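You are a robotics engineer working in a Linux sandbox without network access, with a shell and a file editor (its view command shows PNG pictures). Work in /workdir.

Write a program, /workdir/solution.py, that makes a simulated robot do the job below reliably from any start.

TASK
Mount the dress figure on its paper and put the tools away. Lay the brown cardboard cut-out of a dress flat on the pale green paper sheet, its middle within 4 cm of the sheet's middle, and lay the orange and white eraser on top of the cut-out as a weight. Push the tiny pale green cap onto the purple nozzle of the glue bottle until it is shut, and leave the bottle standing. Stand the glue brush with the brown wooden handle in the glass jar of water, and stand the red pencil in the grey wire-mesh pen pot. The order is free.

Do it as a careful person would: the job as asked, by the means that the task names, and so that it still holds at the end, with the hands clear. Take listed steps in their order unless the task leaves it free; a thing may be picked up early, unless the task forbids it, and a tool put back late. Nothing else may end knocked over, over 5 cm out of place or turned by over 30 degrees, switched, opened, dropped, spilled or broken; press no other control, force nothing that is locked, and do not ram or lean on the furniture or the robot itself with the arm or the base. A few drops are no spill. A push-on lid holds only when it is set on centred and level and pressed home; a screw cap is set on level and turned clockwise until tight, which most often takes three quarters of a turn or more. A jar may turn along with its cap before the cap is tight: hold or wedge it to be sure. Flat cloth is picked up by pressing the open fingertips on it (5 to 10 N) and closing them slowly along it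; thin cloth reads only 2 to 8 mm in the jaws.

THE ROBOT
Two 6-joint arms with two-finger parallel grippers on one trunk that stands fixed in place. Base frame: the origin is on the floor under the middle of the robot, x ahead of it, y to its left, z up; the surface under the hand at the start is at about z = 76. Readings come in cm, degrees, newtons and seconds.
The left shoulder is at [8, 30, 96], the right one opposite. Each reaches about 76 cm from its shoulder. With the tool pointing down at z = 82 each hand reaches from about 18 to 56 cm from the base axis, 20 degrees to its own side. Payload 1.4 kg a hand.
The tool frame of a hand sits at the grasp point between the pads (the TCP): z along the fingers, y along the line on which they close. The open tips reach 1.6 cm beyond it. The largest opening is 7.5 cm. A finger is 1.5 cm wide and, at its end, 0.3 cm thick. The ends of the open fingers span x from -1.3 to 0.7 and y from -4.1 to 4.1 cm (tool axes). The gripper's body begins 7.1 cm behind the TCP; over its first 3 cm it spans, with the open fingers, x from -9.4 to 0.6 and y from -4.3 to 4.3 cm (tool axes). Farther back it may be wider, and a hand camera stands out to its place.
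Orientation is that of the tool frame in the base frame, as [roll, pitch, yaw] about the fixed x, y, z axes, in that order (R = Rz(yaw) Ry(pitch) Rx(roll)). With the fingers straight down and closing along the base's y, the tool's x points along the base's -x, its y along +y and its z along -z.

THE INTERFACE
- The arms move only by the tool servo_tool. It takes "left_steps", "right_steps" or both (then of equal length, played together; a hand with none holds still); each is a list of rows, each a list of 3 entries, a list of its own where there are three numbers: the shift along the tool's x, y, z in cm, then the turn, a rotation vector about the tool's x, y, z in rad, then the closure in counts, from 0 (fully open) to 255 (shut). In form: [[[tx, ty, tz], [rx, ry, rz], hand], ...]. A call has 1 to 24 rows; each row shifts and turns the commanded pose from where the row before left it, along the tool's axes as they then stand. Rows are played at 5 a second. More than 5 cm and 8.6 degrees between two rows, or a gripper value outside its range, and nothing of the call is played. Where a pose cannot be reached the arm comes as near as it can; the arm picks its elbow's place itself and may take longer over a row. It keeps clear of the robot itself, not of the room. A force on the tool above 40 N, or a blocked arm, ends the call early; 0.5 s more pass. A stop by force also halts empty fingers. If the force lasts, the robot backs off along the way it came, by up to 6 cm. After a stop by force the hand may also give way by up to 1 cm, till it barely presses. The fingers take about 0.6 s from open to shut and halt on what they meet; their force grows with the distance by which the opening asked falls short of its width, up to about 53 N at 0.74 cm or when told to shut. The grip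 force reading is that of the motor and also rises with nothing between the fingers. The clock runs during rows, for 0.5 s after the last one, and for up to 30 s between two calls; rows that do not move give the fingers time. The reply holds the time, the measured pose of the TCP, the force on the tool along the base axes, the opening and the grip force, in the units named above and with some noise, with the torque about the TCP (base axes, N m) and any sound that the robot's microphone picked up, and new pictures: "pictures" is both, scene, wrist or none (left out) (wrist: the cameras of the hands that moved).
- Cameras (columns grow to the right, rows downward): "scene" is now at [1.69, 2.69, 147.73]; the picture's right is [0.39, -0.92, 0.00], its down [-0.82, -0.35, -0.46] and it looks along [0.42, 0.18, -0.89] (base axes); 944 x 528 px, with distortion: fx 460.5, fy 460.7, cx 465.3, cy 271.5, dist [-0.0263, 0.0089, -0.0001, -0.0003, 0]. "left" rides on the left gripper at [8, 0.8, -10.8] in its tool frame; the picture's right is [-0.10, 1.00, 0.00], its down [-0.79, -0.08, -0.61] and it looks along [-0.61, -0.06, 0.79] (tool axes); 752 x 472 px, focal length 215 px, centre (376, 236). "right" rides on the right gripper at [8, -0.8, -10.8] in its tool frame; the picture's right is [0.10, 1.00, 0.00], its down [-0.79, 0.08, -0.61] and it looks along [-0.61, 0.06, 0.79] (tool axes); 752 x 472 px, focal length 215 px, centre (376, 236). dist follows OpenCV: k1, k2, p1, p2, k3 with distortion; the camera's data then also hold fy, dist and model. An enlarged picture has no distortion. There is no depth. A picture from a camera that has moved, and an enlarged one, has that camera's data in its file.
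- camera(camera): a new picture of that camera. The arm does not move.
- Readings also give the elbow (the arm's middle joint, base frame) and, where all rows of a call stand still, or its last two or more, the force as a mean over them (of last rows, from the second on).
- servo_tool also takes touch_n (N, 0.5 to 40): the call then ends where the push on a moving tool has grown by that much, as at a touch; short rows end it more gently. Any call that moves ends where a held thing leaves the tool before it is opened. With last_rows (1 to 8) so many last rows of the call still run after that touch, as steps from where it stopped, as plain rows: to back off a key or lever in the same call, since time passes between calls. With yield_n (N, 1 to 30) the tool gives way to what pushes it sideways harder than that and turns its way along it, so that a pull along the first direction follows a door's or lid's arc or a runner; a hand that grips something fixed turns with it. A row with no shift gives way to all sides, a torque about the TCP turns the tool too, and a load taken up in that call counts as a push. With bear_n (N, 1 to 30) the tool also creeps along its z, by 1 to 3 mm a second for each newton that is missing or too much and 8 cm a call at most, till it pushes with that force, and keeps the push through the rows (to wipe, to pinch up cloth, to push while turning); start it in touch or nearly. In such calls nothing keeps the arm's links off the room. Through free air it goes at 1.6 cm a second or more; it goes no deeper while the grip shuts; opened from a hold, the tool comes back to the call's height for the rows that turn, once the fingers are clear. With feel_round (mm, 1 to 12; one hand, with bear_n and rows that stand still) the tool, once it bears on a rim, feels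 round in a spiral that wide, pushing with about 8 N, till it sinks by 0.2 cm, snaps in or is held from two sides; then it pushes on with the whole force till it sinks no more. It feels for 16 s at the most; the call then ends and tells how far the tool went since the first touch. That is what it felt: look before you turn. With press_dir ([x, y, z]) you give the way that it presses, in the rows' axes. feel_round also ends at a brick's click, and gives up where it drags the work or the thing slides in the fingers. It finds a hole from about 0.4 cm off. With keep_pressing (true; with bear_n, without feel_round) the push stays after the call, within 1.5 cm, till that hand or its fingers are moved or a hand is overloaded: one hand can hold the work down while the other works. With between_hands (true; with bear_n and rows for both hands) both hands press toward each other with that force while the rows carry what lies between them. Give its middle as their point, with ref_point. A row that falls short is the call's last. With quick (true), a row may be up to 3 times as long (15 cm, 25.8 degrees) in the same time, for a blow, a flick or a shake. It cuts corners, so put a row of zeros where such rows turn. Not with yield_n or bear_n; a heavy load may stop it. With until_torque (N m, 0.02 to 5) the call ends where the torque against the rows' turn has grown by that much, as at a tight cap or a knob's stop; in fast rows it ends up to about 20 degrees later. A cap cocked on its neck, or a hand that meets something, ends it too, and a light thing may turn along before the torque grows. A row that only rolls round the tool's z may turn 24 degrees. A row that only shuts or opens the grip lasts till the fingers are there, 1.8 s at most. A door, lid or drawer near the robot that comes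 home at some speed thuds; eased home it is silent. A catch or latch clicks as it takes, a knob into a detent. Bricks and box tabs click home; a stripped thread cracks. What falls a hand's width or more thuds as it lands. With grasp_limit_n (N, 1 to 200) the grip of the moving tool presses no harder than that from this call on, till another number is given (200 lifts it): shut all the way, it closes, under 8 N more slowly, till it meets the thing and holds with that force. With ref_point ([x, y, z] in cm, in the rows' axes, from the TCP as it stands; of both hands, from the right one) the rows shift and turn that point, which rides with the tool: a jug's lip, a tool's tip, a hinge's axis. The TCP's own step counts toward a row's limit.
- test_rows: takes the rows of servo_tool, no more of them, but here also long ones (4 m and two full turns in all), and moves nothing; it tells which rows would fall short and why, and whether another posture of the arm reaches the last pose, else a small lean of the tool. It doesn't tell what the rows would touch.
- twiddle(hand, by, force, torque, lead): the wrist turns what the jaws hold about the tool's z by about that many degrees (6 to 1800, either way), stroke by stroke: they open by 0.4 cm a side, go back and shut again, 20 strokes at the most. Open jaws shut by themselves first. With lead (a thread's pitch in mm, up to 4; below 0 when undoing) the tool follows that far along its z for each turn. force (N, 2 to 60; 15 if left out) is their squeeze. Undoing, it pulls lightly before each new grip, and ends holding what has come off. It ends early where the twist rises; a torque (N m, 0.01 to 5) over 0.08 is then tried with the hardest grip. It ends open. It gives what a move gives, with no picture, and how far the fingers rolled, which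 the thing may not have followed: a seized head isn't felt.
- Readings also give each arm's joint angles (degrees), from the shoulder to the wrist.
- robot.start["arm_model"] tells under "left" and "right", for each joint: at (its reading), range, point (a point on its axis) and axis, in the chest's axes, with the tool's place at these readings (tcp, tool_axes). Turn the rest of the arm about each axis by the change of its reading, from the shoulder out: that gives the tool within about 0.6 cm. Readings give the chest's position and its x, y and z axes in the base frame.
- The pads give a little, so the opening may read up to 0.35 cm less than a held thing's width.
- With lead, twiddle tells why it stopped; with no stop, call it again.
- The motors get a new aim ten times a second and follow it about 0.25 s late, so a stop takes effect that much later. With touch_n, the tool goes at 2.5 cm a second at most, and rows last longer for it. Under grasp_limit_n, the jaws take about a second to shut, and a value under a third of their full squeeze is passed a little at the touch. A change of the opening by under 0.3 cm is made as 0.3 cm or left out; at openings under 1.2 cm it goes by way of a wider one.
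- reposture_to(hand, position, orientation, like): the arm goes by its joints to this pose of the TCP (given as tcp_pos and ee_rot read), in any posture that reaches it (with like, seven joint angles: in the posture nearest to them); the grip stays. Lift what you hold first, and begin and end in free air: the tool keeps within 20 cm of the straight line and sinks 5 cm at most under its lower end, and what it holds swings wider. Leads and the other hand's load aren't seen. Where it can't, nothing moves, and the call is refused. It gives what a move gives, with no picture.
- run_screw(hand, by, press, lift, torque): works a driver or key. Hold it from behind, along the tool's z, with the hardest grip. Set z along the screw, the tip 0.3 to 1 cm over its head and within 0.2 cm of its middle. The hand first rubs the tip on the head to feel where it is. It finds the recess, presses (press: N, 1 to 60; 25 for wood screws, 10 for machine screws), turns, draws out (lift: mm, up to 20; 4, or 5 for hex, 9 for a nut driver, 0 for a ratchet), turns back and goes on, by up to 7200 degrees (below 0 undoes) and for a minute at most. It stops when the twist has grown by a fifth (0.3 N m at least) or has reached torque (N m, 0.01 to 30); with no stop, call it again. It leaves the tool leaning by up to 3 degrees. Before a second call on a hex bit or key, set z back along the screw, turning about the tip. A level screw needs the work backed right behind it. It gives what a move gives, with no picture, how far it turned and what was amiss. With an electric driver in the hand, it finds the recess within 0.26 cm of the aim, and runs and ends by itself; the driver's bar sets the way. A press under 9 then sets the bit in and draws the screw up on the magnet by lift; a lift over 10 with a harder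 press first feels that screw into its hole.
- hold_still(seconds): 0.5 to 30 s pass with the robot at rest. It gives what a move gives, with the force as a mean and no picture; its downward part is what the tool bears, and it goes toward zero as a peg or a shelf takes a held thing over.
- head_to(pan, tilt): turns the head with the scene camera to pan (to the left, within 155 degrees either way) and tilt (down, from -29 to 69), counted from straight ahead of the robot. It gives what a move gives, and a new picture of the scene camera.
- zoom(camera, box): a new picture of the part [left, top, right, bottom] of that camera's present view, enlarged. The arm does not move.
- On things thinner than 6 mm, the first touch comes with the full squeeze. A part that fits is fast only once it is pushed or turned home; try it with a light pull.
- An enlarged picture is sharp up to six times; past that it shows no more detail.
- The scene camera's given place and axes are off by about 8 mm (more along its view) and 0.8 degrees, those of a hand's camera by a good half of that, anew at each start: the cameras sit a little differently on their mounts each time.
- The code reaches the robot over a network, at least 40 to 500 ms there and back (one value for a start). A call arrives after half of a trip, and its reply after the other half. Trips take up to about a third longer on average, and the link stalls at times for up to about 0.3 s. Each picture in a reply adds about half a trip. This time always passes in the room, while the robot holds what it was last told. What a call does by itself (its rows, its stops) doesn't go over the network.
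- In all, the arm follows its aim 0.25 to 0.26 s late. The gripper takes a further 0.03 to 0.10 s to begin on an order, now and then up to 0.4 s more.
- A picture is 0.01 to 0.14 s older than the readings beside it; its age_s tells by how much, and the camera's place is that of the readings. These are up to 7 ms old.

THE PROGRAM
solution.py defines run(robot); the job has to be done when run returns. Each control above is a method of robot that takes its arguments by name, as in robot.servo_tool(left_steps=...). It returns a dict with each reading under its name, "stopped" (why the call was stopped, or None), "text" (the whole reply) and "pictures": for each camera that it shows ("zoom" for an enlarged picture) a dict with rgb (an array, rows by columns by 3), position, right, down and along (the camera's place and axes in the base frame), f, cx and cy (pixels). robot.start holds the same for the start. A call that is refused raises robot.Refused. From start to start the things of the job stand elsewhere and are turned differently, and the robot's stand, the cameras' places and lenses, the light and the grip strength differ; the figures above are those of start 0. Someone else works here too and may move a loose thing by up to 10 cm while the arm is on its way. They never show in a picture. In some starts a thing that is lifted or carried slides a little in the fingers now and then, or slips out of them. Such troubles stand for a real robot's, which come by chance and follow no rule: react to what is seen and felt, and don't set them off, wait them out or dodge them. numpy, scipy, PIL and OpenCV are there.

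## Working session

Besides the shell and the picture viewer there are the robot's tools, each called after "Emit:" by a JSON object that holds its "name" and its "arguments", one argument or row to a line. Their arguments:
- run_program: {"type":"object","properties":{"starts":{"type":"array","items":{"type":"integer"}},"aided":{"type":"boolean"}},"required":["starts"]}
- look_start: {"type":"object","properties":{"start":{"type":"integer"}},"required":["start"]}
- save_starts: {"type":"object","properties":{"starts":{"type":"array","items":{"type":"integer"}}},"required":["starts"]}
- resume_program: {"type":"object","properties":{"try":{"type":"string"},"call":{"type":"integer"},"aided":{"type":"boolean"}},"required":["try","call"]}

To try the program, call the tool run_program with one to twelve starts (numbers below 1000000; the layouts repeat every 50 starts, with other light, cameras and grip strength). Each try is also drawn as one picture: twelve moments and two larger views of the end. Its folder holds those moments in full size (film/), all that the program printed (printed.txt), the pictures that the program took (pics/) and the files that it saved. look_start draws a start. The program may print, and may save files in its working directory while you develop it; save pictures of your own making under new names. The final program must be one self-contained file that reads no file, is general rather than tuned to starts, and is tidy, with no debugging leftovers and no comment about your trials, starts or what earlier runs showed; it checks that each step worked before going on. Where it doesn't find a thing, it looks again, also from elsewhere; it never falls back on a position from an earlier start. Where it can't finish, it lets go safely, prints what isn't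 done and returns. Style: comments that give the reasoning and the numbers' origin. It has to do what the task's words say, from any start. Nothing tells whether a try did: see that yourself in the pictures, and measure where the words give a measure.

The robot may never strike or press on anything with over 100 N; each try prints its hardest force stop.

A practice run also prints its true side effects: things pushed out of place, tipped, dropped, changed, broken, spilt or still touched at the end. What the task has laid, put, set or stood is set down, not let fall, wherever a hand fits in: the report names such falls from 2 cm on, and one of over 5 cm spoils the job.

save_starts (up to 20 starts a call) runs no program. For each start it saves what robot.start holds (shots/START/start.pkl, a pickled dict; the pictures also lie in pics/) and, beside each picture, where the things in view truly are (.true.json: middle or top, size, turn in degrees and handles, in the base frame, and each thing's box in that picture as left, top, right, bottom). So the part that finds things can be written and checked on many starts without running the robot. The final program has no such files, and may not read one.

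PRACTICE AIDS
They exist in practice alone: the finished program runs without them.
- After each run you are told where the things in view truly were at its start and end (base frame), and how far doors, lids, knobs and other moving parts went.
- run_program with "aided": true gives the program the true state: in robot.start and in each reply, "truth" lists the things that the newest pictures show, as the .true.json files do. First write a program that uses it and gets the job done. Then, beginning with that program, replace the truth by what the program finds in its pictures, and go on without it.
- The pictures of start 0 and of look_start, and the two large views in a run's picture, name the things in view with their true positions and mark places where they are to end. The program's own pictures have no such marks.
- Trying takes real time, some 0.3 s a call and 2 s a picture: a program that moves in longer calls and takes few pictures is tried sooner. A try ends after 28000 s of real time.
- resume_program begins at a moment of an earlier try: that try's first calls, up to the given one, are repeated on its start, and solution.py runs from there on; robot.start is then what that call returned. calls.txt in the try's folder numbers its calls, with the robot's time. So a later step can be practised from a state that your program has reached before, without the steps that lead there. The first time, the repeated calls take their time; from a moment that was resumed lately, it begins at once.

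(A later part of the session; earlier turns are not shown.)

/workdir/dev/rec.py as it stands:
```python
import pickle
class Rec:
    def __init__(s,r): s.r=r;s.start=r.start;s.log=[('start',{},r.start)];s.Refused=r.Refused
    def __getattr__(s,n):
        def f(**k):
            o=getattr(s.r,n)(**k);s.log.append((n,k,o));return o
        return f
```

```bash
cd /workdir; ls dev dev/parts; wc -l dev/parts/*; cat dev/build.sh
```

```text
dev:
build.sh
calls.py
col.py
e1.py
e2.py
e3.py
e4.py
e5.py
e6.py
e7.py
errs.py
events.py
fit0.py
full.py
grasps.py
ident.py
kin0.py
lag.py
lagc.py
lay.py
loc0.py
mont.py
old_calib.py
parts
rec.py
replay.py
shape.py
stat.py
t_kin.py
t_plan.py
t_see.py
tail.py
topmap.py

dev/parts:
10_kin.py
20_calib.py
25_see.py
28_body.py
30_motion.py
35_plan.py
40_scout.py
50_job.py
  161 dev/parts/10_kin.py
  293 dev/parts/20_calib.py
  179 dev/parts/25_see.py
  134 dev/parts/28_body.py
  188 dev/parts/30_motion.py
  275 dev/parts/35_plan.py
  164 dev/parts/40_scout.py
  161 dev/parts/50_job.py
 1555 total
#!/bin/bash
cd /workdir; cat dev/parts/*.py dev/rec.py dev/tail.py > solution.py; python3 -c "import ast;ast.parse(open('solution.py').read())"
```

```bash
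cd /workdir; cat dev/parts/10_kin.py dev/parts/20_calib.py
```

```text
import copy
import itertools

import cv2
import numpy as np
from scipy import ndimage
from scipy.sparse.csgraph import dijkstra
from scipy.spatial.transform import Rotation

# Lengths are in cm, angles in radians unless a name or a comment says degrees.
TABLE = 76.0
UP = np.array([0.0, 0.0, 1.0])
DOWN = np.diag([-1.0, 1.0, -1.0])       # the tool's axes with the fingers straight down
rad = np.radians


class Trouble(Exception):
    """A step did not work out; the job may look again and retry."""


# ---------------------------------------------------------------- geometry

def norm(v):
    return np.linalg.norm(v, axis=-1)


def unit(v):
    return np.asarray(v) / np.maximum(norm(v), 1e-9)[..., None]


def wrap(angle):
    return (angle + np.pi) % (2 * np.pi) - np.pi


def turn(axis, angle):
    """Rotation matrices about x, y or z (axis 0, 1, 2), one for each angle."""
    angle = np.asarray(angle, float)
    i, j = (axis + 1) % 3, (axis + 2) % 3
    R = np.zeros(angle.shape + (3, 3))
    R[..., axis, axis] = 1
    R[..., i, i] = R[..., j, j] = np.cos(angle)
    R[..., j, i] = np.sin(angle)
    R[..., i, j] = -np.sin(angle)
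    return R


def rot(vector):
    return Rotation.from_rotvec(vector).as_matrix()


def rotvec(R):
    return Rotation.from_matrix(R).as_rotvec()


def ramp(x, zero, one):
    return np.clip((x - zero) / (one - zero), 0, 1)


def apply(R, v):
    """R @ v for stacks of matrices and of vectors."""
    return (R @ np.asarray(v, float)[..., None])[..., 0]


def inverse(R):
    return np.swapaxes(R, -1, -2)


def heading(yaw):
    return np.stack([np.cos(yaw), np.sin(yaw), np.zeros_like(yaw)], -1)


def grid(*axes):
    """All combinations of the values on the axes, as one flat array for each axis."""
    return [a.ravel() for a in np.meshgrid(*[np.asarray(a, float) for a in axes], indexing="ij")]


class Poses:
    """One pose or a stack of them, with a cost for each."""

    def __init__(self, p, R, cost=0.0):
        self.p, self.R = np.asarray(p, float), np.asarray(R, float)
        self.cost = cost + np.zeros(self.p.shape[:-1])

    def __getitem__(self, k):
        return Poses(self.p[k], self.R[k], self.cost[k])


class Chain:
    """Closed-form kinematics of one arm, with the sizes of robot.start["arm_model"].

    The joints are counted alike for both arms: azimuth, shoulder, elbow, wrist pitch,
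    wrist swing (0 is straight) and roll. Within the joints' ranges a pose has one solution.
    """

    USED = [0, 1, 3, 4, 5, 6]           # the readings hold a seventh joint that is fixed

    def __init__(self, start, side):
        model = start["arm_model"][side]
        mirror = 1.0 if side == "left" else -1.0
        self.sign = np.array([-mirror, 1, 1, 1, -mirror, -mirror])
        limits = self.joints(np.transpose(model["range"]))
        self.low, self.high = limits.min(0), limits.max(0)
        at = self.joints(model["at"])
        base, shoulder, elbow, wrist, swing, _ = (np.array(model["point"])[self.USED]
                                                  + start["chest position"])
        self.base = np.array([base[0], base[1], shoulder[2]])
        self.lead = norm(shoulder - self.base)
        self.upper, self.fore = norm(elbow - shoulder), norm(wrist - elbow)
        self.bend = np.arccos((wrist - elbow)[2] / self.fore) - at[1] - at[2]
        link = apply(turn(2, at[0]) @ turn(1, at[1:4].sum()), UP)
        self.link = (swing - wrist) @ link
        tcp = np.array(model["tcp"]) + start["chest position"]
        self.tool = np.array(model["tool_axes"]) @ (tcp - wrist - self.link * link) * [1, 0, 1]

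    def joints(self, readings):
        return rad(np.asarray(readings, float)[..., self.USED] - [0, 0, 0, 0, 90, 0]) * self.sign

    def skeleton(self, q):
        """Shoulder, elbow, wrist and the hand's pivot; the axes of the wrist link and the tool."""
        q = np.asarray(q, float)
        plane = turn(2, q[..., 0])
        shoulder = self.base + self.lead * plane[..., 0]
        elbow = shoulder + self.upper * (plane @ turn(1, q[..., 1]))[..., 2]
        wrist = elbow + self.fore * (plane @ turn(1, q[..., 1] + q[..., 2] + self.bend))[..., 2]
        link = plane @ turn(1, q[..., 1:4].sum(-1))
        pivot = wrist + self.link * link[..., 2]
        return shoulder, elbow, wrist, pivot, link, link @ turn(0, q[..., 4]) @ turn(2, q[..., 5])

    def pose(self, q):
        *_, pivot, _, R = self.skeleton(q)
        return pivot + R @ self.tool, R

    def solve(self, p, R):
        """The joints for a pose; out of reach, the elbow's angle is NaN."""
        pivot = p - R @ self.tool - self.base
        azimuth = np.arctan2(pivot[..., 1], pivot[..., 0])
        M = turn(2, -azimuth) @ R
        swing = np.arcsin(np.clip(-M[..., 1, 2], -1, 1))
        pitch = np.arctan2(M[..., 0, 2], M[..., 2, 2]) % (2 * np.pi)
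        roll = np.arctan2(M[..., 1, 0], M[..., 1, 1])
        out = norm(pivot[..., :2]) - self.lead - self.link * np.sin(pitch)
        up = pivot[..., 2] - self.link * np.cos(pitch)
        cosine = (out**2 + up**2 - self.upper**2 - self.fore**2) / (2 * self.upper * self.fore)
        fold = np.arccos(np.where(np.abs(cosine) <= 1, cosine, np.nan))
        shoulder = np.arctan2(out, up) - np.arctan2(self.fore * np.sin(fold),
                                                    self.upper + self.fore * np.cos(fold))
        elbow = fold - self.bend
        return np.stack([azimuth, shoulder, elbow, pitch - shoulder - elbow, swing, roll], -1)

    def jacobian(self, q):
        """Shift and turn of the tool (6 rows) for each joint (6 columns)."""
        p, R = self.pose(q)
        ps, Rs = self.pose(q + 1e-4 * np.eye(6))
        return np.hstack([ps - p, rotvec(Rs @ R.T)]).T / 1e-4

    def read(self, reply, side):
        """The motors' angles. Joints are read to 0.1 degrees only; the TCP's 0.1 mm sharpens them."""
        q = self.joints(reply[side + "_joint angles"])
        miss = np.array(reply[side + "_tcp_pos"]) - self.pose(q)[0]
        J = self.jacobian(q)[:3]
        return q + J.T @ np.linalg.solve(J @ J.T + 100 * np.eye(3), miss)


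# ---------------------------------------------------------------- pictures and calibration

def log_colours(rgb):
    """Three log levels for each pixel: lightness, green against red and blue, and red against blue."""
    red, green, blue = np.moveaxis(np.log(blur(rgb.astype(np.float32), 0.7) + 8), -1, 0)
    return np.stack([(red + green + blue) / 3, green - (red + blue) / 2, red - blue], -1)


def table_white(rgb, levels):
    """The white table's levels: it is the least green of what is bright, as the sheet is nearly as bright."""
    peak = rgb[::5, ::5].max(-1)
    bright = levels[::5, ::5][peak <= max(249, peak.min())]
    bright = bright[bright[:, 0] >= np.percentile(bright[:, 0], 65)]
    return np.median(bright[bright[:, 1] <= np.median(bright[:, 1])], 0)


# How much a pixel is of a colour, from its levels less the table's. Shadows change the lightness only.
COLOURS = {
    "sheet": lambda light, green, warm: ramp(green, 0.01, 0.13) * ramp(warm, 0.2, 0.05),
    "mint": lambda light, green, warm: ramp(green, 0.005, 0.09) * ramp(warm, 0.3, 0.15) * ramp(light, -1.6, -1.2),
    "label": lambda light, green, warm: ramp(green, 0.04, 0.15) * ramp(light, -0.5, -0.9) * ramp(warm, 0.2, 0.05),
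    "brown": lambda light, green, warm: (ramp(warm, 0.08, 0.45) * ramp(warm, 1.1, 0.8)
                                         * ramp(np.abs(green - 0.04), 0.2, 0.1)),
    # Glare pales orange to salmon, which is as warm as cardboard but less green.
    "orange": lambda light, green, warm: ramp(green, -0.22, -0.1) * np.maximum(
        ramp(warm, 0.45, 1.2), ramp(warm, 0.1, 0.4) * ramp(green, 0.0, -0.04)),
    "red": lambda light, green, warm: ramp(green, -0.03, -0.28) * ramp(warm, 0.1, 0.4),
    "purple": lambda light, green, warm: ramp(green, -0.02, -0.17) * ramp(warm, 0.3, 0.1) * ramp(light, -0.3, -0.8),
    "grey": lambda light, green, warm: (ramp(light, 0.3, -1.1) * ramp(light, -2.0, -1.5)
                                        * ramp(np.hypot(2 * green, warm), 0.4, 0.22)),
    "bare": lambda light, green, warm: ((np.hypot(2 * green, warm) < 0.17) & (light > -0.8)
                                        & (blur(np.abs(light - blur(light, 3.0)), 1.5) < 0.04)),
}


class View:
    """A picture without distortion. `place` gives the camera's pose as now calibrated."""

    def __init__(self, picture, place, arm=None, white=None):
        self.rgb, self.place, self.arm = picture["rgb"], place, arm
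        if arm:
            self.motors, self.sag = arm.motors, np.zeros(6)
        self.f = np.array([picture["f"], picture.get("fy", picture["f"])], float)
        self.c = np.array([picture["cx"], picture["cy"]], float)
        self.size = np.array(self.rgb.shape[1::-1])
        if np.any(picture.get("dist", 0)):
            K = np.array([[self.f[0], 0, self.c[0]], [0, self.f[1], self.c[1]], [0, 0, 1]])
            self.rgb = cv2.undistort(self.rgb, K, np.array(picture["dist"], float))
        self.levels, self.maps = log_colours(self.rgb), {}
        self.white = table_white(self.rgb, self.levels) if white is None else white
        self.update()

    def update(self):
        self.p, self.R = self.place(self)

    def image(self, local):
        """The pixels of points given in the camera's axes."""
        return local[..., :2] / np.maximum(local[..., 2:], 1e-3) * self.f + self.c

    def project(self, points):
        return self.image((np.asarray(points) - self.p) @ self.R)

    def local_rays(self, pixels):
        xy = (np.asarray(pixels, float) - self.c) / self.f
        return np.concatenate([xy, np.ones_like(xy[..., :1])], -1)

    def hit(self, pixels, z):
        """Where the pixels' rays meet the height z."""
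        rays = self.local_rays(pixels) @ self.R.T
        return self.p + rays * ((z - self.p[2]) / np.minimum(rays[..., 2], -1e-3))[..., None]

    def holds(self, pixels, margin=0):
        return np.all((pixels >= margin) & (pixels <= self.size - 1 - margin), -1)

    def pixels(self):
        return np.stack(np.meshgrid(np.arange(self.size[0]), np.arange(self.size[1])), -1)

    def colour(self, name):
        """A map of how much each pixel is of one of the COLOURS."""
        if name not in self.maps:
            self.maps[name] = COLOURS[name](*np.moveaxis(self.levels - self.white, -1, 0)).astype(np.float32)
        return self.maps[name]

    def veiled(self, centres, radii):
        """A copy that is blank wherever one of the spheres would be seen."""
        rays, ways = unit(self.local_rays(self.pixels()[2::4, 2::4]) @ self.R.T), centres - self.p
        covered = np.any(rays @ ways.T > np.sqrt(np.maximum(norm(ways) ** 2 - radii**2, 0)), -1)
        other = copy.copy(self)
        other.levels, other.maps = self.levels.copy(), {}
        other.levels[cv2.resize(np.uint8(covered), self.size.tolist()) > 0] = np.nan
        return other


def camera_pose(picture):
    u, _, vt = np.linalg.svd(np.column_stack([picture[k] for k in ("right", "down", "along")]))
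    return np.array(picture["position"], float), u @ vt


def sample(image, pixels, border=0.0):
    """Bilinear samples of an image at an array of pixels of any shape."""
    flat = np.clip(pixels, -9999, 9999).reshape(-1, 2).astype(np.float32)
    padded = np.resize(flat, (-(-len(flat) // 1024), 1024, 2))      # remap limits a side's length
    out = cv2.remap(image, padded, None, cv2.INTER_LINEAR, borderValue=(border,) * 4)
    return out.reshape((-1,) + image.shape[2:])[:len(flat)].reshape(pixels.shape[:-1] + image.shape[2:])


def blur(image, sigma):
    return cv2.GaussianBlur(image, (0, 0), sigma)


def texture(rgb):
    """Band-passed log colour, which the cameras' gains and casts drop out of."""
    level = np.log(rgb.astype(np.float32) + 25)
    return blur(level, 1.0) - blur(level, 4.0)


def fingertip(view, due):
    """The pixel of a fingertip due near `due`: the top of the dark wedge that rises from below."""
    offsets = np.stack(np.meshgrid(np.arange(-16, 16, 0.25), np.arange(-14, 24, 0.25)), -1)
    level = sample(view.rgb.mean(-1, dtype=np.float32), due + offsets)
    dark, light = np.percentile(level[-20:], 15), np.median(level[:30])
    labels, _ = ndimage.label(level < (dark + light) / 2)
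    rows, columns = np.nonzero(labels == np.bincount(labels[-1], minlength=2)[1:].argmax() + 1)
    if light < 2 * dark or len(rows) == 0 or rows.min() == 0:
        return None
    top = rows < rows.min() + 6
    return due + offsets[rows.min(), 0] + [0.25 * columns[top].mean(), 0]


class Calibration:
    """Finds where the hands and cameras truly are.

    The hands lie several degrees from their readings: each joint has an offset and each arm's
    base a shift. Corners seen by the scene camera are found again in the hands' pictures, and one
    bundle adjustment fits these errors, the cameras' mounts and the corners' heights to them.
    The fingertips, which a hand's camera always sees, tie its mount to the hand.
    """

    # x holds the scene camera's shift and turn, then for each arm six joint offsets, the base's shift
    # and the camera's shift and turn. Their spreads follow the errors that the interface states.
    SPREAD = np.r_[[0.7, 0.7, 1.2], rad([0.5] * 3),
                   np.tile(np.r_[rad([0.8, 0.6, 1, 2.5, 2.5, 2.5]), 0.7, 0.4, 0.4, [0.6] * 3, rad([0.3] * 3)], 2)]
    SAG = rad(0.17)                     # backlash and bending: each picture's own error in each joint
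    PATCH = 11                          # half the side of a matched patch, in pixels
    TIPS = np.array([[0.57, -3.93, 1.6], [0.57, 3.93, 1.6]])    # the open fingers' ends, tool axes

    def __init__(self, arms):
        self.arms, self.x = arms, np.zeros(len(self.SPREAD))
        self.sightings, self.tips = [], []

    def first(self, arm):
        return 6 + 15 * self.arms.index(arm)

    def share(self, arm, x=None):
        return (self.x if x is None else x)[self.first(arm):][:15]

    def scene_pose(self, given, x=None):
        x = self.x if x is None else x
        return given[0] + given[1] @ x[:3], given[1] @ rot(x[3:6])

    def mount(self, arm, x=None):
        share = self.share(arm, x)
        return arm.mount[0] + share[9:12], arm.mount[1] @ rot(share[12:])

    def hand_camera_pose(self, arm, motors, x=None):
        share = self.share(arm, x)
        p, R = arm.nominal.pose(motors + share[:6])
        shift, axes = self.mount(arm, x)
        return p + share[6:9] + R @ shift, R @ axes

    def set_reference(self, view, given):
        """Picks the landmarks: strong corners in the part of the table that the arms reach."""
        self.reference, self.given = view, given
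        tex = texture(view.rgb)
        strength = sum(cv2.cornerMinEigenVal(tex[..., k], 5) for k in range(3))
        ground = view.hit(view.pixels(), TABLE)
        strength *= (ground[..., 0] > 20) & (norm(ground[..., :2]) < 105) & view.holds(view.pixels(), 12)
        peaks = np.argwhere((strength == cv2.dilate(strength, np.ones((9, 9)))) & (strength > 2e-4))
        self.corners = peaks[np.argsort(-strength[tuple(peaks.T)])][:300, ::-1].astype(float)
        self.heights = np.full(len(self.corners), 0.1)

    def landmarks(self, x, heights):
        p, R = self.scene_pose(self.given, x)
        rays = self.reference.local_rays(self.corners) @ R.T
        return p + rays * ((TABLE + heights - p[2]) / rays[:, 2])[:, None]

    def match(self, view, reach):
        """Finds the landmarks in a hand's picture, within `reach` pixels of where they are due."""
        expected = texture(sample(self.reference.rgb, self.reference.project(view.hit(view.pixels(), TABLE))))
        seen, r = texture(view.rgb), self.PATCH
        flat = self.reference.hit(self.corners, TABLE)
        sources, due = view.project(flat), view.project(self.landmarks(self.x, self.heights))
        # Past 3.5 camera heights the table is seen too flatly; the gripper fills the lower middle.
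        usable = (view.holds(sources, r + 1) & view.holds(due, r + 2)
                  & (norm(flat - view.p) < 3.5 * (view.p[2] - TABLE))
                  & ~((due[:, 1] > view.c[1] - 20) & (np.abs(due[:, 0] - view.c[0]) < 180)))
        ids, pixels = [], []
        for i in np.flatnonzero(usable):
            u, v = np.rint(sources[i]).astype(int)
            left, top = np.maximum(np.rint(due[i]).astype(int) - r - reach, 0)
            window = seen[top:top + 2 * (r + reach) + 1, left:left + 2 * (r + reach) + 1]
            fit = cv2.matchTemplate(window, expected[v - r:v + r + 1, u - r:u + r + 1], cv2.TM_CCOEFF_NORMED)
            _, best, _, (a, b) = cv2.minMaxLoc(fit)
            if best > 0.65 and 0 < a < fit.shape[1] - 1 and 0 < b < fit.shape[0] - 1:
                before, after = fit[[b, b - 1], [a - 1, a]], fit[[b, b + 1], [a + 1, a]]
                fraction = 0.5 * (before - after) / (before + after - 2 * best - 1e-9)
                ids.append(i)
                pixels.append(fraction + [left + a + r, top + b + r] + sources[i] - [u, v])
        return np.array(ids, int), np.reshape(pixels, (-1, 2))

    def agreeing(self, view, ids, pixels):
        """Keeps the matches that one turn of the camera, of under 12 degrees, explains."""
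        due = unit(self.landmarks(self.x, self.heights)[ids] - view.p)
        seen = unit(view.local_rays(pixels) @ view.R.T)
        best = np.zeros(len(ids), bool)
        for pair in np.random.default_rng(0).integers(max(len(ids), 1), size=(150 * (len(ids) > 5), 2)):
            if due[pair[0]] @ due[pair[1]] < 0.99:
                guess = Rotation.align_vectors(due[pair], seen[pair])[0]
                close = norm(guess.apply(seen) - due) < 0.03
                if guess.magnitude() < rad(12) and close.sum() > best.sum():
                    best = close
        return ids[best], pixels[best]

    def find_tips(self, views):
        """Notes each fingertip's pixel, as the median over pictures with different backgrounds."""
        self.tips = []
        for arm, tip in itertools.product(self.arms, self.TIPS):
            own = [view for view in views if view.arm is arm]
            due = own[0].image((tip - arm.mount[0]) @ arm.mount[1])
            found = [pixel for pixel in (fingertip(view, due) for view in own) if pixel is not None]
            if found:
                self.tips.append((own[0], tip, np.median(found, 0)))

    def fit(self, views):
        """A wide search for the landmarks, then two narrow ones as the estimate settles."""
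        self.find_tips(views)
        for reach, slack in ((40, 6.0), (10, 2.0), (4, 0.8)):
            self.sightings = []
            for view in views:
                found = self.match(view, reach)
                self.sightings.append((view, *(self.agreeing(view, *found) if reach > 10 else found)))
            self.adjust(slack)
        for arm in self.arms:
            arm.offset, arm.chain.base = self.share(arm)[:6], arm.nominal.base + self.share(arm)[6:9]

    def misses(self, x, heights):
        """Pixel errors of all sightings of landmarks, then of the fingertips."""
        landmarks, out = self.landmarks(x, heights), []
        for view, ids, pixels in self.sightings:
            p, R = self.hand_camera_pose(view.arm, view.motors + view.sag, x)
            out.append(view.image((landmarks[ids] - p) @ R) - pixels)
        for view, tip, pixel in self.tips:
            shift, axes = self.mount(view.arm, x)
            out.append(view.image((tip - shift) @ axes) - pixel)
        return np.vstack(out)

    def adjust(self, slack, rounds=7):
        """Gauss-Newton with Cauchy weights, so that moved, tall or mismatched corners drop out."""
        views, ids, _ = zip(*self.sightings)
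        ends = np.cumsum([0] + [len(own) for own in ids])
        n, m = len(self.x), len(self.heights)
        for _ in range(rounds):
            miss = self.misses(self.x, self.heights)
            J = np.zeros((len(miss), 2, n + m + 6 * len(views)))
            for k, step in enumerate(np.diag(self.SPREAD * 1e-3)):
                J[..., k] = (self.misses(self.x + step, self.heights) - miss) / step[k]
            rise = (self.misses(self.x, self.heights + 1e-3) - miss) / 1e-3
            J[np.arange(ends[-1]), :, n + np.concatenate(ids)] = rise[:ends[-1]]
            for k, view in enumerate(views):
                own = J[ends[k]:ends[k + 1]]
                own[..., n + m + 6 * k:][..., :6] = own[..., self.first(view.arm):][..., :6]
            weight = 1 / (slack**2 + norm(miss) ** 2)
            weight[ends[-1]:] = 6.0
            # Most corners lie on the table or on thin things; a few stand well above it.
            over = self.heights - 0.1
            prior = np.r_[self.SPREAD**-2, 1 / (0.3**2 + 2 * over**2), np.full(6 * len(views), self.SAG**-2)]
            values = np.concatenate([self.x, over] + [view.sag for view in views])
            J, weight = J.reshape(-1, J.shape[2]), np.repeat(weight, 2)
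            step = np.linalg.solve(J.T @ (J * weight[:, None]) + np.diag(prior),
                                   J.T @ (weight * miss.ravel()) + prior * values)
            self.x, self.heights = self.x - step[:n], self.heights - step[n:n + m]
            for view, change in zip(views, step[n + m:].reshape(-1, 6)):
                view.sag = view.sag - change
        for view in (self.reference, *views):
            view.update()

    def support(self, arm):
        """How many sightings by this hand's camera the fit meets within 1.5 pixels."""
        landmarks = self.landmarks(self.x, self.heights)
        return sum(int(np.sum(norm(view.project(landmarks[ids]) - pixels) < 1.5))
                   for view, ids, pixels in self.sightings if view.arm is arm)
```

```bash
cd /workdir; cat dev/parts/25_see.py dev/parts/28_body.py
```

```text
# ---------------------------------------------------------------- finding things

class Edge:
    """Points on the border of a patch of one colour, with their outward normals.

    An edge that faces away from the camera is seen `rise` higher (the top of a side wall).
    `depth` is how far inward from each point the patch has its middle.
    """

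    def __init__(self, colour, weight, points, normals, depth, rise=0.0):
        self.colour, self.weight, self.rise = colour, weight, rise
        self.points, self.normals = np.float32(points), np.float32(normals)
        self.depth = np.float32(np.broadcast_to(depth, len(points)))


def slab(colour, profile, low, high, count):
    """The edge of a flat thing, symmetric about its x axis; `profile` lists (x, half width)."""
    half = np.array(profile, float)
    loop = np.vstack([half, half[::-1] * [1, -1], half[:1]])
    length = np.r_[0, np.cumsum(norm(np.diff(loop, axis=0)))]
    at = (np.arange(count) + 0.5) / count * length[-1]
    here, ahead = (np.column_stack([np.interp(s, length, c) for c in loop.T] + [np.full(count, low)])
                   for s in (at, at + 0.01))
    return Edge(colour, 1.0, here, unit(np.cross(UP, ahead - here)), half[:, 1].max() / 2, high - low)


def arc(colour, weight, x, radius, middle, half=80, count=7, outward=1, depth=9.0, lip=0.0):
    """Part of a circle round a thing's x axis; angles are degrees from the side facing the camera.

    `lip` leans the normals along the axis, so that the edge also shows from the side.
    """
    out = turn(0, rad(middle + np.linspace(-half, half, count))) @ UP
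    return Edge(colour, weight, radius * out + [x, 0, 0], unit(outward * out + [lip, 0, 0]), min(radius, depth))


def flanks(colour, weight, profile, count):
    """The two side lines of a round thing; `profile` lists (x, radius)."""
    stations, radii = np.transpose(profile)
    x, side = grid(np.linspace(stations[0], stations[-1], 2 * count + 1)[1::2], [-1, 1])
    radius = np.interp(x, stations, radii)
    return Edge(colour, weight, np.column_stack([x, radius * side, 0 * x]), np.outer(side, [0, 1, 0]), radius)


def end(colour, weight, x, outward):
    return Edge(colour, weight, [[x, 0, 0]], [[outward, 0, 0]], 1.0)


def cap_edges(x):
    """The cap, a cone 2.3 cm long, with its open rim at x."""
    rim, top = (x, 0.75), (x + 2.3, 0.52)
    return [flanks("mint", 1, [rim, top], 4), arc("mint", 0.8, *rim, 0, lip=-0.7), arc("mint", 0.8, *top, 180, lip=0.7)]


class Shape:
    """What a thing looks like. Its x axis is its long one; round things spin on it to face a camera.

    On the table it has the attitude `rest`, its origin `level` above the top, and looks the same again
    after a turn by `symmetry` (0: any turn). The first edge's colour shows `core` above its origin,
    or `ring` to one side of that where something may lie on it.
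    `bulk` lists cylinders (from x, to x, radius) that hold it. A score of `sure` is a clear sighting.
    """

    def __init__(self, edges, bulk, sure, symmetry=0.0, flat=False, rest=np.eye(3), level=0.0,
                 core=0.0, ring=0.0, step=0.5):
        self.edges, self.bulk, self.sure, self.flat = edges, bulk, sure, flat
        self.symmetry, self.rest, self.level, self.step = symmetry, rest, level, step
        self.cores = core * UP + np.unique(ring * heading(rad(np.arange(0, 360, 45))), axis=0)
        self.reach = max(norm((edge.points @ rest.T)[:, :2]).max() for edge in edges)
        self.turns = np.arange(0, symmetry, min(1.3 * step / self.reach, 0.3)) if symmetry else np.zeros(1)
        self.slides = np.diag([1, 1, 1, 1, 1, 1 / self.reach])[[0, 1, 5] if symmetry else [0, 1]]

    def score(self, view, p, R, gap):
        """For each pose, the share of the outline that shows as a step in colour (1: all of it)."""
        p = np.reshape(p, (-1, 3))
        eye, R = view.p - p, np.broadcast_to(R, (len(p), 3, 3))
        if not self.flat:
            side = unit(np.cross(eye, R[..., 0])) * np.copysign(1, np.sum(eye * R[..., 0], -1, keepdims=True))
            R = np.stack([R[..., 0], side, np.cross(R[..., 0], side)], -1)
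        axes, origin = np.float32(inverse(R) @ view.R), np.float32(-eye @ view.R)[:, None]
        total = 0.0
        for edge in self.edges:
            points, normals = edge.points @ axes + origin, edge.normals @ axes
            if edge.rise:
                points += edge.rise * axes[:, 2:] * (np.sum(points * normals, -1, keepdims=True) > 0)
            pairs = np.stack([points - np.minimum(gap, edge.depth)[:, None] * normals, points + gap * normals])
            inner, outer = sample(view.colour(edge.colour), view.image(pairs), np.nan)
            step = np.nan_to_num(inner - outer)
            soft = 0.08 if edge.colour == "grey" else 0.4      # glass and mesh are faint
            total = total + edge.weight * (1 + soft) * np.mean(step / (np.abs(step) + soft), -1)
        return total / sum(edge.weight for edge in self.edges)

    def search(self, view, middle, radius, count=3):
        """The likeliest poses on the table within `radius` of `middle`, from one picture."""
        x, y = grid(*[np.arange(-radius, radius, self.step)] * 2)
        p = np.column_stack([x + middle[0], y + middle[1], np.full(len(x), TABLE + self.level)])
        shown = sample(view.colour(self.edges[0].colour), view.project(p[:, None] + self.cores)).max(1) > 0.3
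        p, Rs = p[shown & (np.hypot(x, y) < radius)], turn(2, self.turns) @ self.rest
        scores = np.array([self.score(view, p, R, self.step) for R in Rs] if len(p) else [[]])
        found = []
        while len(found) < count and scores.size and scores.max() > 0.25:
            k, i = np.unravel_index(scores.argmax(), scores.shape)
            found.append((p[i], Rs[k]))
            scores[:, norm(p - p[i]) < 3] = 0
        return found

    def refine(self, views, p, R, moves, gaps):
        """Climbs the score over `moves` (rows of shift and turn for a step of 1 cm), ever finer."""
        steps = np.transpose(grid(*[[0, -1, 1]] * len(moves))) @ moves
        for gap in gaps:
            for size in (gap, gap / 2, gap / 4):
                for _ in range(5):
                    ps, Rs = p + size * steps[:, :3], rot(size * steps[:, 3:]) @ R
                    best = sum(self.score(view, ps, Rs, gap) for view in views).argmax()
                    p, R = ps[best], Rs[best]
                    if best == 0:
                        break
        return p, R


# Sizes in cm, measured on enlarged pictures.
UPRIGHT = turn(1, -np.pi / 2)
DRESS = [(-8.6, 2.4), (-8.2, 2.35), (-7.65, 0.65), (-3.95, 0.65), (-3.8, 3.35), (-1.5, 3.25), (0.3, 2.7),
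         (1.75, 1.95), (2.85, 1.3), (4.5, 1.65), (6.2, 2.2), (6.95, 0.6), (8.0, 0.75), (8.6, 0.3)]
SEAT, TIP = 10.9, 12.8                  # the heights of the shut cap's rim and of the nozzle's tip
BOTTLE = [flanks("purple", 1, [(9.3, 1.12), (10.5, 1.1)], 3), arc("purple", 1, 9.3, 1.12, 0),
          flanks("label", 0.8, [(2, 1.95), (6, 1.95)], 4)]
BOTTLE_BULK = [(0, 8.5, 2.0), (8.5, 10.5, 1.2), (10.5, 13.1, 0.6)]
SHAPES = {
    "sheet": Shape([slab("sheet", [(-14.75, 10.5), (14.75, 10.5)], 0.1, 0.1, 40)], [], 0.25, np.pi, True,
                   ring=10.0, step=1.5),
    "cut-out": Shape([slab("brown", DRESS, 0.2, 0.3, 56)], [], 0.55, 2 * np.pi, True, core=0.3, step=0.6),
    # Only the orange sleeve stands out; the white end juts 2.3 cm from one of its ends.
    "eraser": Shape([slab("orange", [(-1.95, 1.1), (1.95, 1.1)], -0.6, 0.6, 24)], [(-4.2, 4.2, 1.0)], 0.5,
                    np.pi, True, level=0.6, core=0.6, step=0.4),
    "pencil": Shape([flanks("red", 1, [(-6.7, 0.39), (6.7, 0.39)], 12), end("red", 0.1, -6.7, -1),
                     end("red", 0.1, 6.7, 1)], [(-8.8, 8.8, 0.4)], 0.6, np.pi, level=0.4),
    "brush": Shape([flanks("brown", 1, [(-9.2, 0.2), (-1, 0.55), (2, 0.58), (4.8, 0.48)], 10),
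                    flanks("brown", 0.3, [(7.1, 0.85), (9.2, 0.9)], 2), end("brown", 0.1, -9.2, -1),
                    end("brown", 0.1, 4.8, 1), end("brown", 0.1, 7.1, -1), end("brown", 0.1, 9.2, 1)],
                   [(-9.2, 9.2, 0.7)], 0.72, 2 * np.pi, level=0.6),
    "cap": Shape(cap_edges(0), [(0, 2.3, 0.75)], 0.65, rest=UPRIGHT, core=1.2, step=0.3),
    "fallen cap": Shape(cap_edges(0), [(0, 2.3, 0.75)], 0.65, 2 * np.pi, rest=turn(1, 0.1), level=0.75, step=0.3),
    "bottle": Shape(BOTTLE + [arc("purple", 0.7, 10.5, 1.1, 180), flanks("purple", 0.5, [(11.6, 0.33), (12.8, 0.17)], 3)],
                    BOTTLE_BULK, 0.42, rest=UPRIGHT, core=10.0, step=0.4),
    "shut bottle": Shape(BOTTLE + cap_edges(SEAT), BOTTLE_BULK, 0.42, rest=UPRIGHT, core=10.2, ring=0.9, step=0.3),
    # The jar shows by the water in it, which stands 4.4 cm high, and by its rim.
    "jar": Shape([arc("grey", 1.5, 4.4, 3.2, 180, count=11), arc("grey", 0.7, 4.4, 3.2, 0, 50),
                  flanks("grey", 0.7, [(0.6, 3.3), (4.4, 3.3)], 4), arc("grey", 0.7, 0.4, 3.2, 0),
                  arc("grey", 1, 8.7, 3.3, 180, count=11, depth=0.2),
                  arc("grey", 0.7, 8.5, 2.9, 180, 60, outward=-1, depth=0.2)],
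                 [(0, 8.8, 3.5)], 0.47, rest=UPRIGHT, core=4.4, step=0.4),
    "pot": Shape([arc("grey", 1, 0.8, 4.1, 180), arc("grey", 1, 0.1, 4.15, 0),
                  flanks("grey", 1, [(1, 4.1), (9, 4.1)], 5), arc("grey", 1, 9.6, 4.15, 180, count=11, depth=0.2),
                  arc("grey", 1, 9.0, 3.8, 180, 60, outward=-1, depth=0.2),
                  arc("grey", 1, 9.4, 3.65, 0, 60, outward=-1, depth=0.2)],
                 [(0, 9.8, 4.1)], 0.5, rest=UPRIGHT, core=0.5, step=0.4),
}


class Thing:
    """A thing of the job and its pose as last seen (None while it is lost)."""

    def __init__(self, name):
        self.name, self.shape, self.p, self.R = name, SHAPES[name], None, None
        self.shown = np.inf             # its score in the head's picture when it was last found
        self.vessel = None              # what it has been stood in
        self.fast = False               # snapped onto another thing, and so no longer followed

    @property
    def pose(self):
        return Poses(self.p, self.R)

    def at(self, x):
        return self.p + x * self.R[:, 0]

    def score(self, view):
        return self.shape.score(view, self.p, self.R, 0.5)[0]


# ---------------------------------------------------------------- keeping clear

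def hand_spheres(width):
    """Rows of centre and radius, in tool axes, that fill the hand at an opening.

    A finger is a plate that widens from 1.4 cm at its tip to 10 cm at the palm, and thickens
    from 0.3 to 2.4 cm. Behind the palm come the motor, and the camera on its boom.
    """
    spheres = []
    for z, r, back, count in ((1.35, 0.25, -0.7, 2), (0, 0.4, -2.1, 3), (-1.6, 0.65, -3.6, 3),
                              (-3.3, 0.9, -5.2, 4), (-5.2, 1.2, -8.6, 4)):
        spheres += [(x, side * (width / 2 + r), z, r) for x in np.linspace(0.65 - r, back, count) for side in (-1, 1)]
    spheres += [(x, y, -7.3, 1.4) for x in np.linspace(-0.6, -8.4, 4) for y in (-3, 0, 3)]
    return np.array(spheres + [(-4.4, 0, -11, 3.2), (-4.4, 0, -14.5, 3.2), (1, 0, -12.2, 1.5),
                               (5, 0, -12.2, 1.5), (8.8, 0, -11.9, 2.8)])


def arm_spheres(chain, q):
    """Centres and radii along the arm, from the wrist's motor back to the upper arm."""
    shoulder, elbow, wrist, pivot, link, _ = chain.skeleton(q)
    centres = [pivot - 5 * link[..., 0], pivot - 8 * link[..., 0], pivot]
    centres += [wrist + (elbow - wrist) * t for t in (0, 0.2, 0.4, 0.6, 0.8, 1)]
    centres += [elbow + (shoulder - elbow) * 0.25]
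    return np.stack(centres, -2), np.array([3.5, 3.5, 3.5, 4.5, 4, 4, 4, 4.5, 5.5, 4.5])


def load_spheres(shape, hold):
    """Spheres, in tool axes, that fill a thing held at the pose `hold` in the tool's frame."""
    bulk = shape.bulk or [(-shape.reach, shape.reach, 1.0)]
    return np.array([[*(hold.p + x * hold.R[:, 0]), r] for low, high, r in bulk
                     for x in np.linspace(low + r, high - r, 2 + int((high - low) / 3))])


def outside(beyond):
    """The signed distance to a box or cylinder, from the distances beyond each pair of its faces."""
    return norm(np.maximum(beyond, 0)) + np.minimum(beyond.max(-1), 0)


class Space:
    """The room for an arm at one opening and with one load, among the given things."""

    FLOOR = TABLE + 15.0                # travel above this passes over the bottle, the tallest thing
    # The robot's plate juts over the table: middle and half size. On it stand the mast and the arms' bases.
    PLATE = np.array([[0.0, 0.0, 83.0], [15.3, 43.2, 3.0]])
    POSTS = [(np.array([0.0, 0.0, 116.0]), UP, 30.0, 3.5), (np.array([6.0, 30.0, 92.0]), UP, 7.0, 5.5),
             (np.array([6.0, -30.0, 92.0]), UP, 7.0, 5.5)]

    def __init__(self, arm, things, width, load=np.zeros((0, 4))):
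        self.arm, self.chain = arm, arm.chain
        self.hand, self.loaded = np.vstack([hand_spheres(width), load]), len(load)
        self.cylinders = self.POSTS + [(thing.at((low + high) / 2), thing.R[:, 0], (high - low) / 2, r)
                                       for thing in things if thing.p is not None for low, high, r in thing.shape.bulk]

    def spheres(self, q):
        """Centres and radii: of the hand, of its load, and of the arm."""
        p, R = self.chain.pose(q)
        links, radii = arm_spheres(self.chain, q)
        return np.concatenate([p[..., None, :] + self.hand[:, :3] @ inverse(R), links], -2), np.r_[self.hand[:, 3], radii]

    def gaps(self, q):
        """For each posture: the least gap to anything, and the height of the lowest point."""
        points, radii = self.spheres(q)
        (hand, links), link_radii = np.split(points, [len(self.hand)], -2), radii[len(self.hand):]
        gap = outside(np.abs(points - self.PLATE[0]) - self.PLATE[1])
        for middle, axis, half, radius in self.cylinders:
            along = (points - middle) @ axis
            out = np.stack([np.abs(along) - half, norm(points - middle - along[..., None] * axis) - radius], -1)
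            gap = np.minimum(gap, outside(out))
        # The fingers' ends and the load may meet the table; the hand may not meet its own arm.
        height = points[..., 2] - TABLE
        raised = np.r_[self.hand[:len(self.hand) - self.loaded, 2] < -3, [False] * self.loaded, link_radii > 0]
        gap = np.minimum(gap, np.where(raised, height, 99)) - radii
        free = (self.hand[:, 2] > -6) | (self.hand[:, 0] > 4)
        own = norm(hand[..., free, None, :] - links[..., None, 4:, :]) - self.hand[free, 3, None] - link_radii[4:]
        return np.minimum(gap.min(-1), own.min((-1, -2))), (points[..., 2] - radii).min(-1)

    def slack(self, q):
        """Degrees to the nearest joint limit; the arm follows badly within 14 of a straight elbow."""
        low = np.maximum(self.chain.low, [-9, -9, rad(14) - self.chain.bend, -9, -9, -9])
        motors = q - self.arm.offset
        return np.nan_to_num(np.degrees(np.minimum(motors - low, self.chain.high - motors)).min(-1), nan=-99)

    def strain(self, q):
        """A cost for each posture: it grows near limits and obstacles, and is infinite at them.

        A tightly folded arm costs too, as it is too stiff to touch things lightly.
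        """
        slack = self.slack(q)
        cost, usable = np.full(slack.shape, np.inf), slack > 2
        gap = self.gaps(q[usable])[0]
        cost[usable] = np.where(gap > 0.5, 2 * ramp(slack[usable], 14, 2) ** 2 + 3 * ramp(gap, 3, 0.5) ** 2, np.inf)
        return cost + 3 * np.nan_to_num(ramp(q[..., 2], rad(128), rad(155))) ** 2

    def route(self, start, goal):
        """Joint waypoints that keep clear and do their travel above the floor level.

        The shortest way is sought in a graph of both ends, raised copies of them and a few high postures.
        """
        nodes = [start, goal]
        for q in (start, goal):
            p, R = self.chain.pose(q)
            inward = unit((self.chain.base - p) * [1, 1, 0])
            nodes += [self.chain.solve(p + side + up * UP, R) for up in (0, 5, 10, 15, 22)
                      for side in (0 * UP, 4 * inward, 10 * inward, [5, 0, 0], [11, 0, 0])][1:]
            nodes += [np.r_[q[0], rad([shoulder, 70, 60]), share * q[4:]] for shoulder in (5, 25) for share in (0, 1)]
        nodes = np.array(nodes)
        nodes = np.vstack([nodes[:2], nodes[2:][np.isfinite(self.strain(nodes[2:]))]])
        # An end that is tight or low already must not bar every way from it.
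        gaps, lowest = self.gaps(nodes[:2])
        needed, ground = min(1.0, gaps.min() - 0.2), min(TABLE + 2.0, lowest.min() - 0.3)
        first, second = np.triu_indices(len(nodes), 1)
        q = np.linspace(nodes[first], nodes[second], 7)
        gap, low = self.gaps(q)
        steps = np.diff(self.chain.pose(q)[0], axis=0)
        turning = np.abs(q[1] - q[0]).max(-1)
        danger = 6 * ramp(low, self.FLOOR, self.FLOOR - 8) + 6 * ramp(gap, 4, 0.5) ** 2
        lengths = (norm(steps) + 10 * turning + (danger[1:] + danger[:-1]) / 2 * (norm(steps[..., :2]) + 10 * turning))
        graph = np.zeros((len(nodes),) * 2)
        graph[first, second] = np.where((gap.min(0) > needed) & (low.min(0) > ground), 3 + lengths.sum(0), 0)
        while True:
            before = dijkstra(graph, directed=False, indices=1, return_predecessors=True)[1]
            if before[0] < 0:
                raise Trouble("there is no clear way")
            way = [0]
            while way[-1] != 1:
                way.append(before[way[-1]])
            gap, low = self.gaps(np.linspace(nodes[way[:-1]], nodes[way[1:]], 40))
            blocked = np.flatnonzero((gap.min(0) <= needed) | (low.min(0) <= ground))
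            if len(blocked) == 0:
                return nodes[way[1:]]
            for k in blocked:
                graph[way[k], way[k + 1]] = graph[way[k + 1], way[k]] = 0
```

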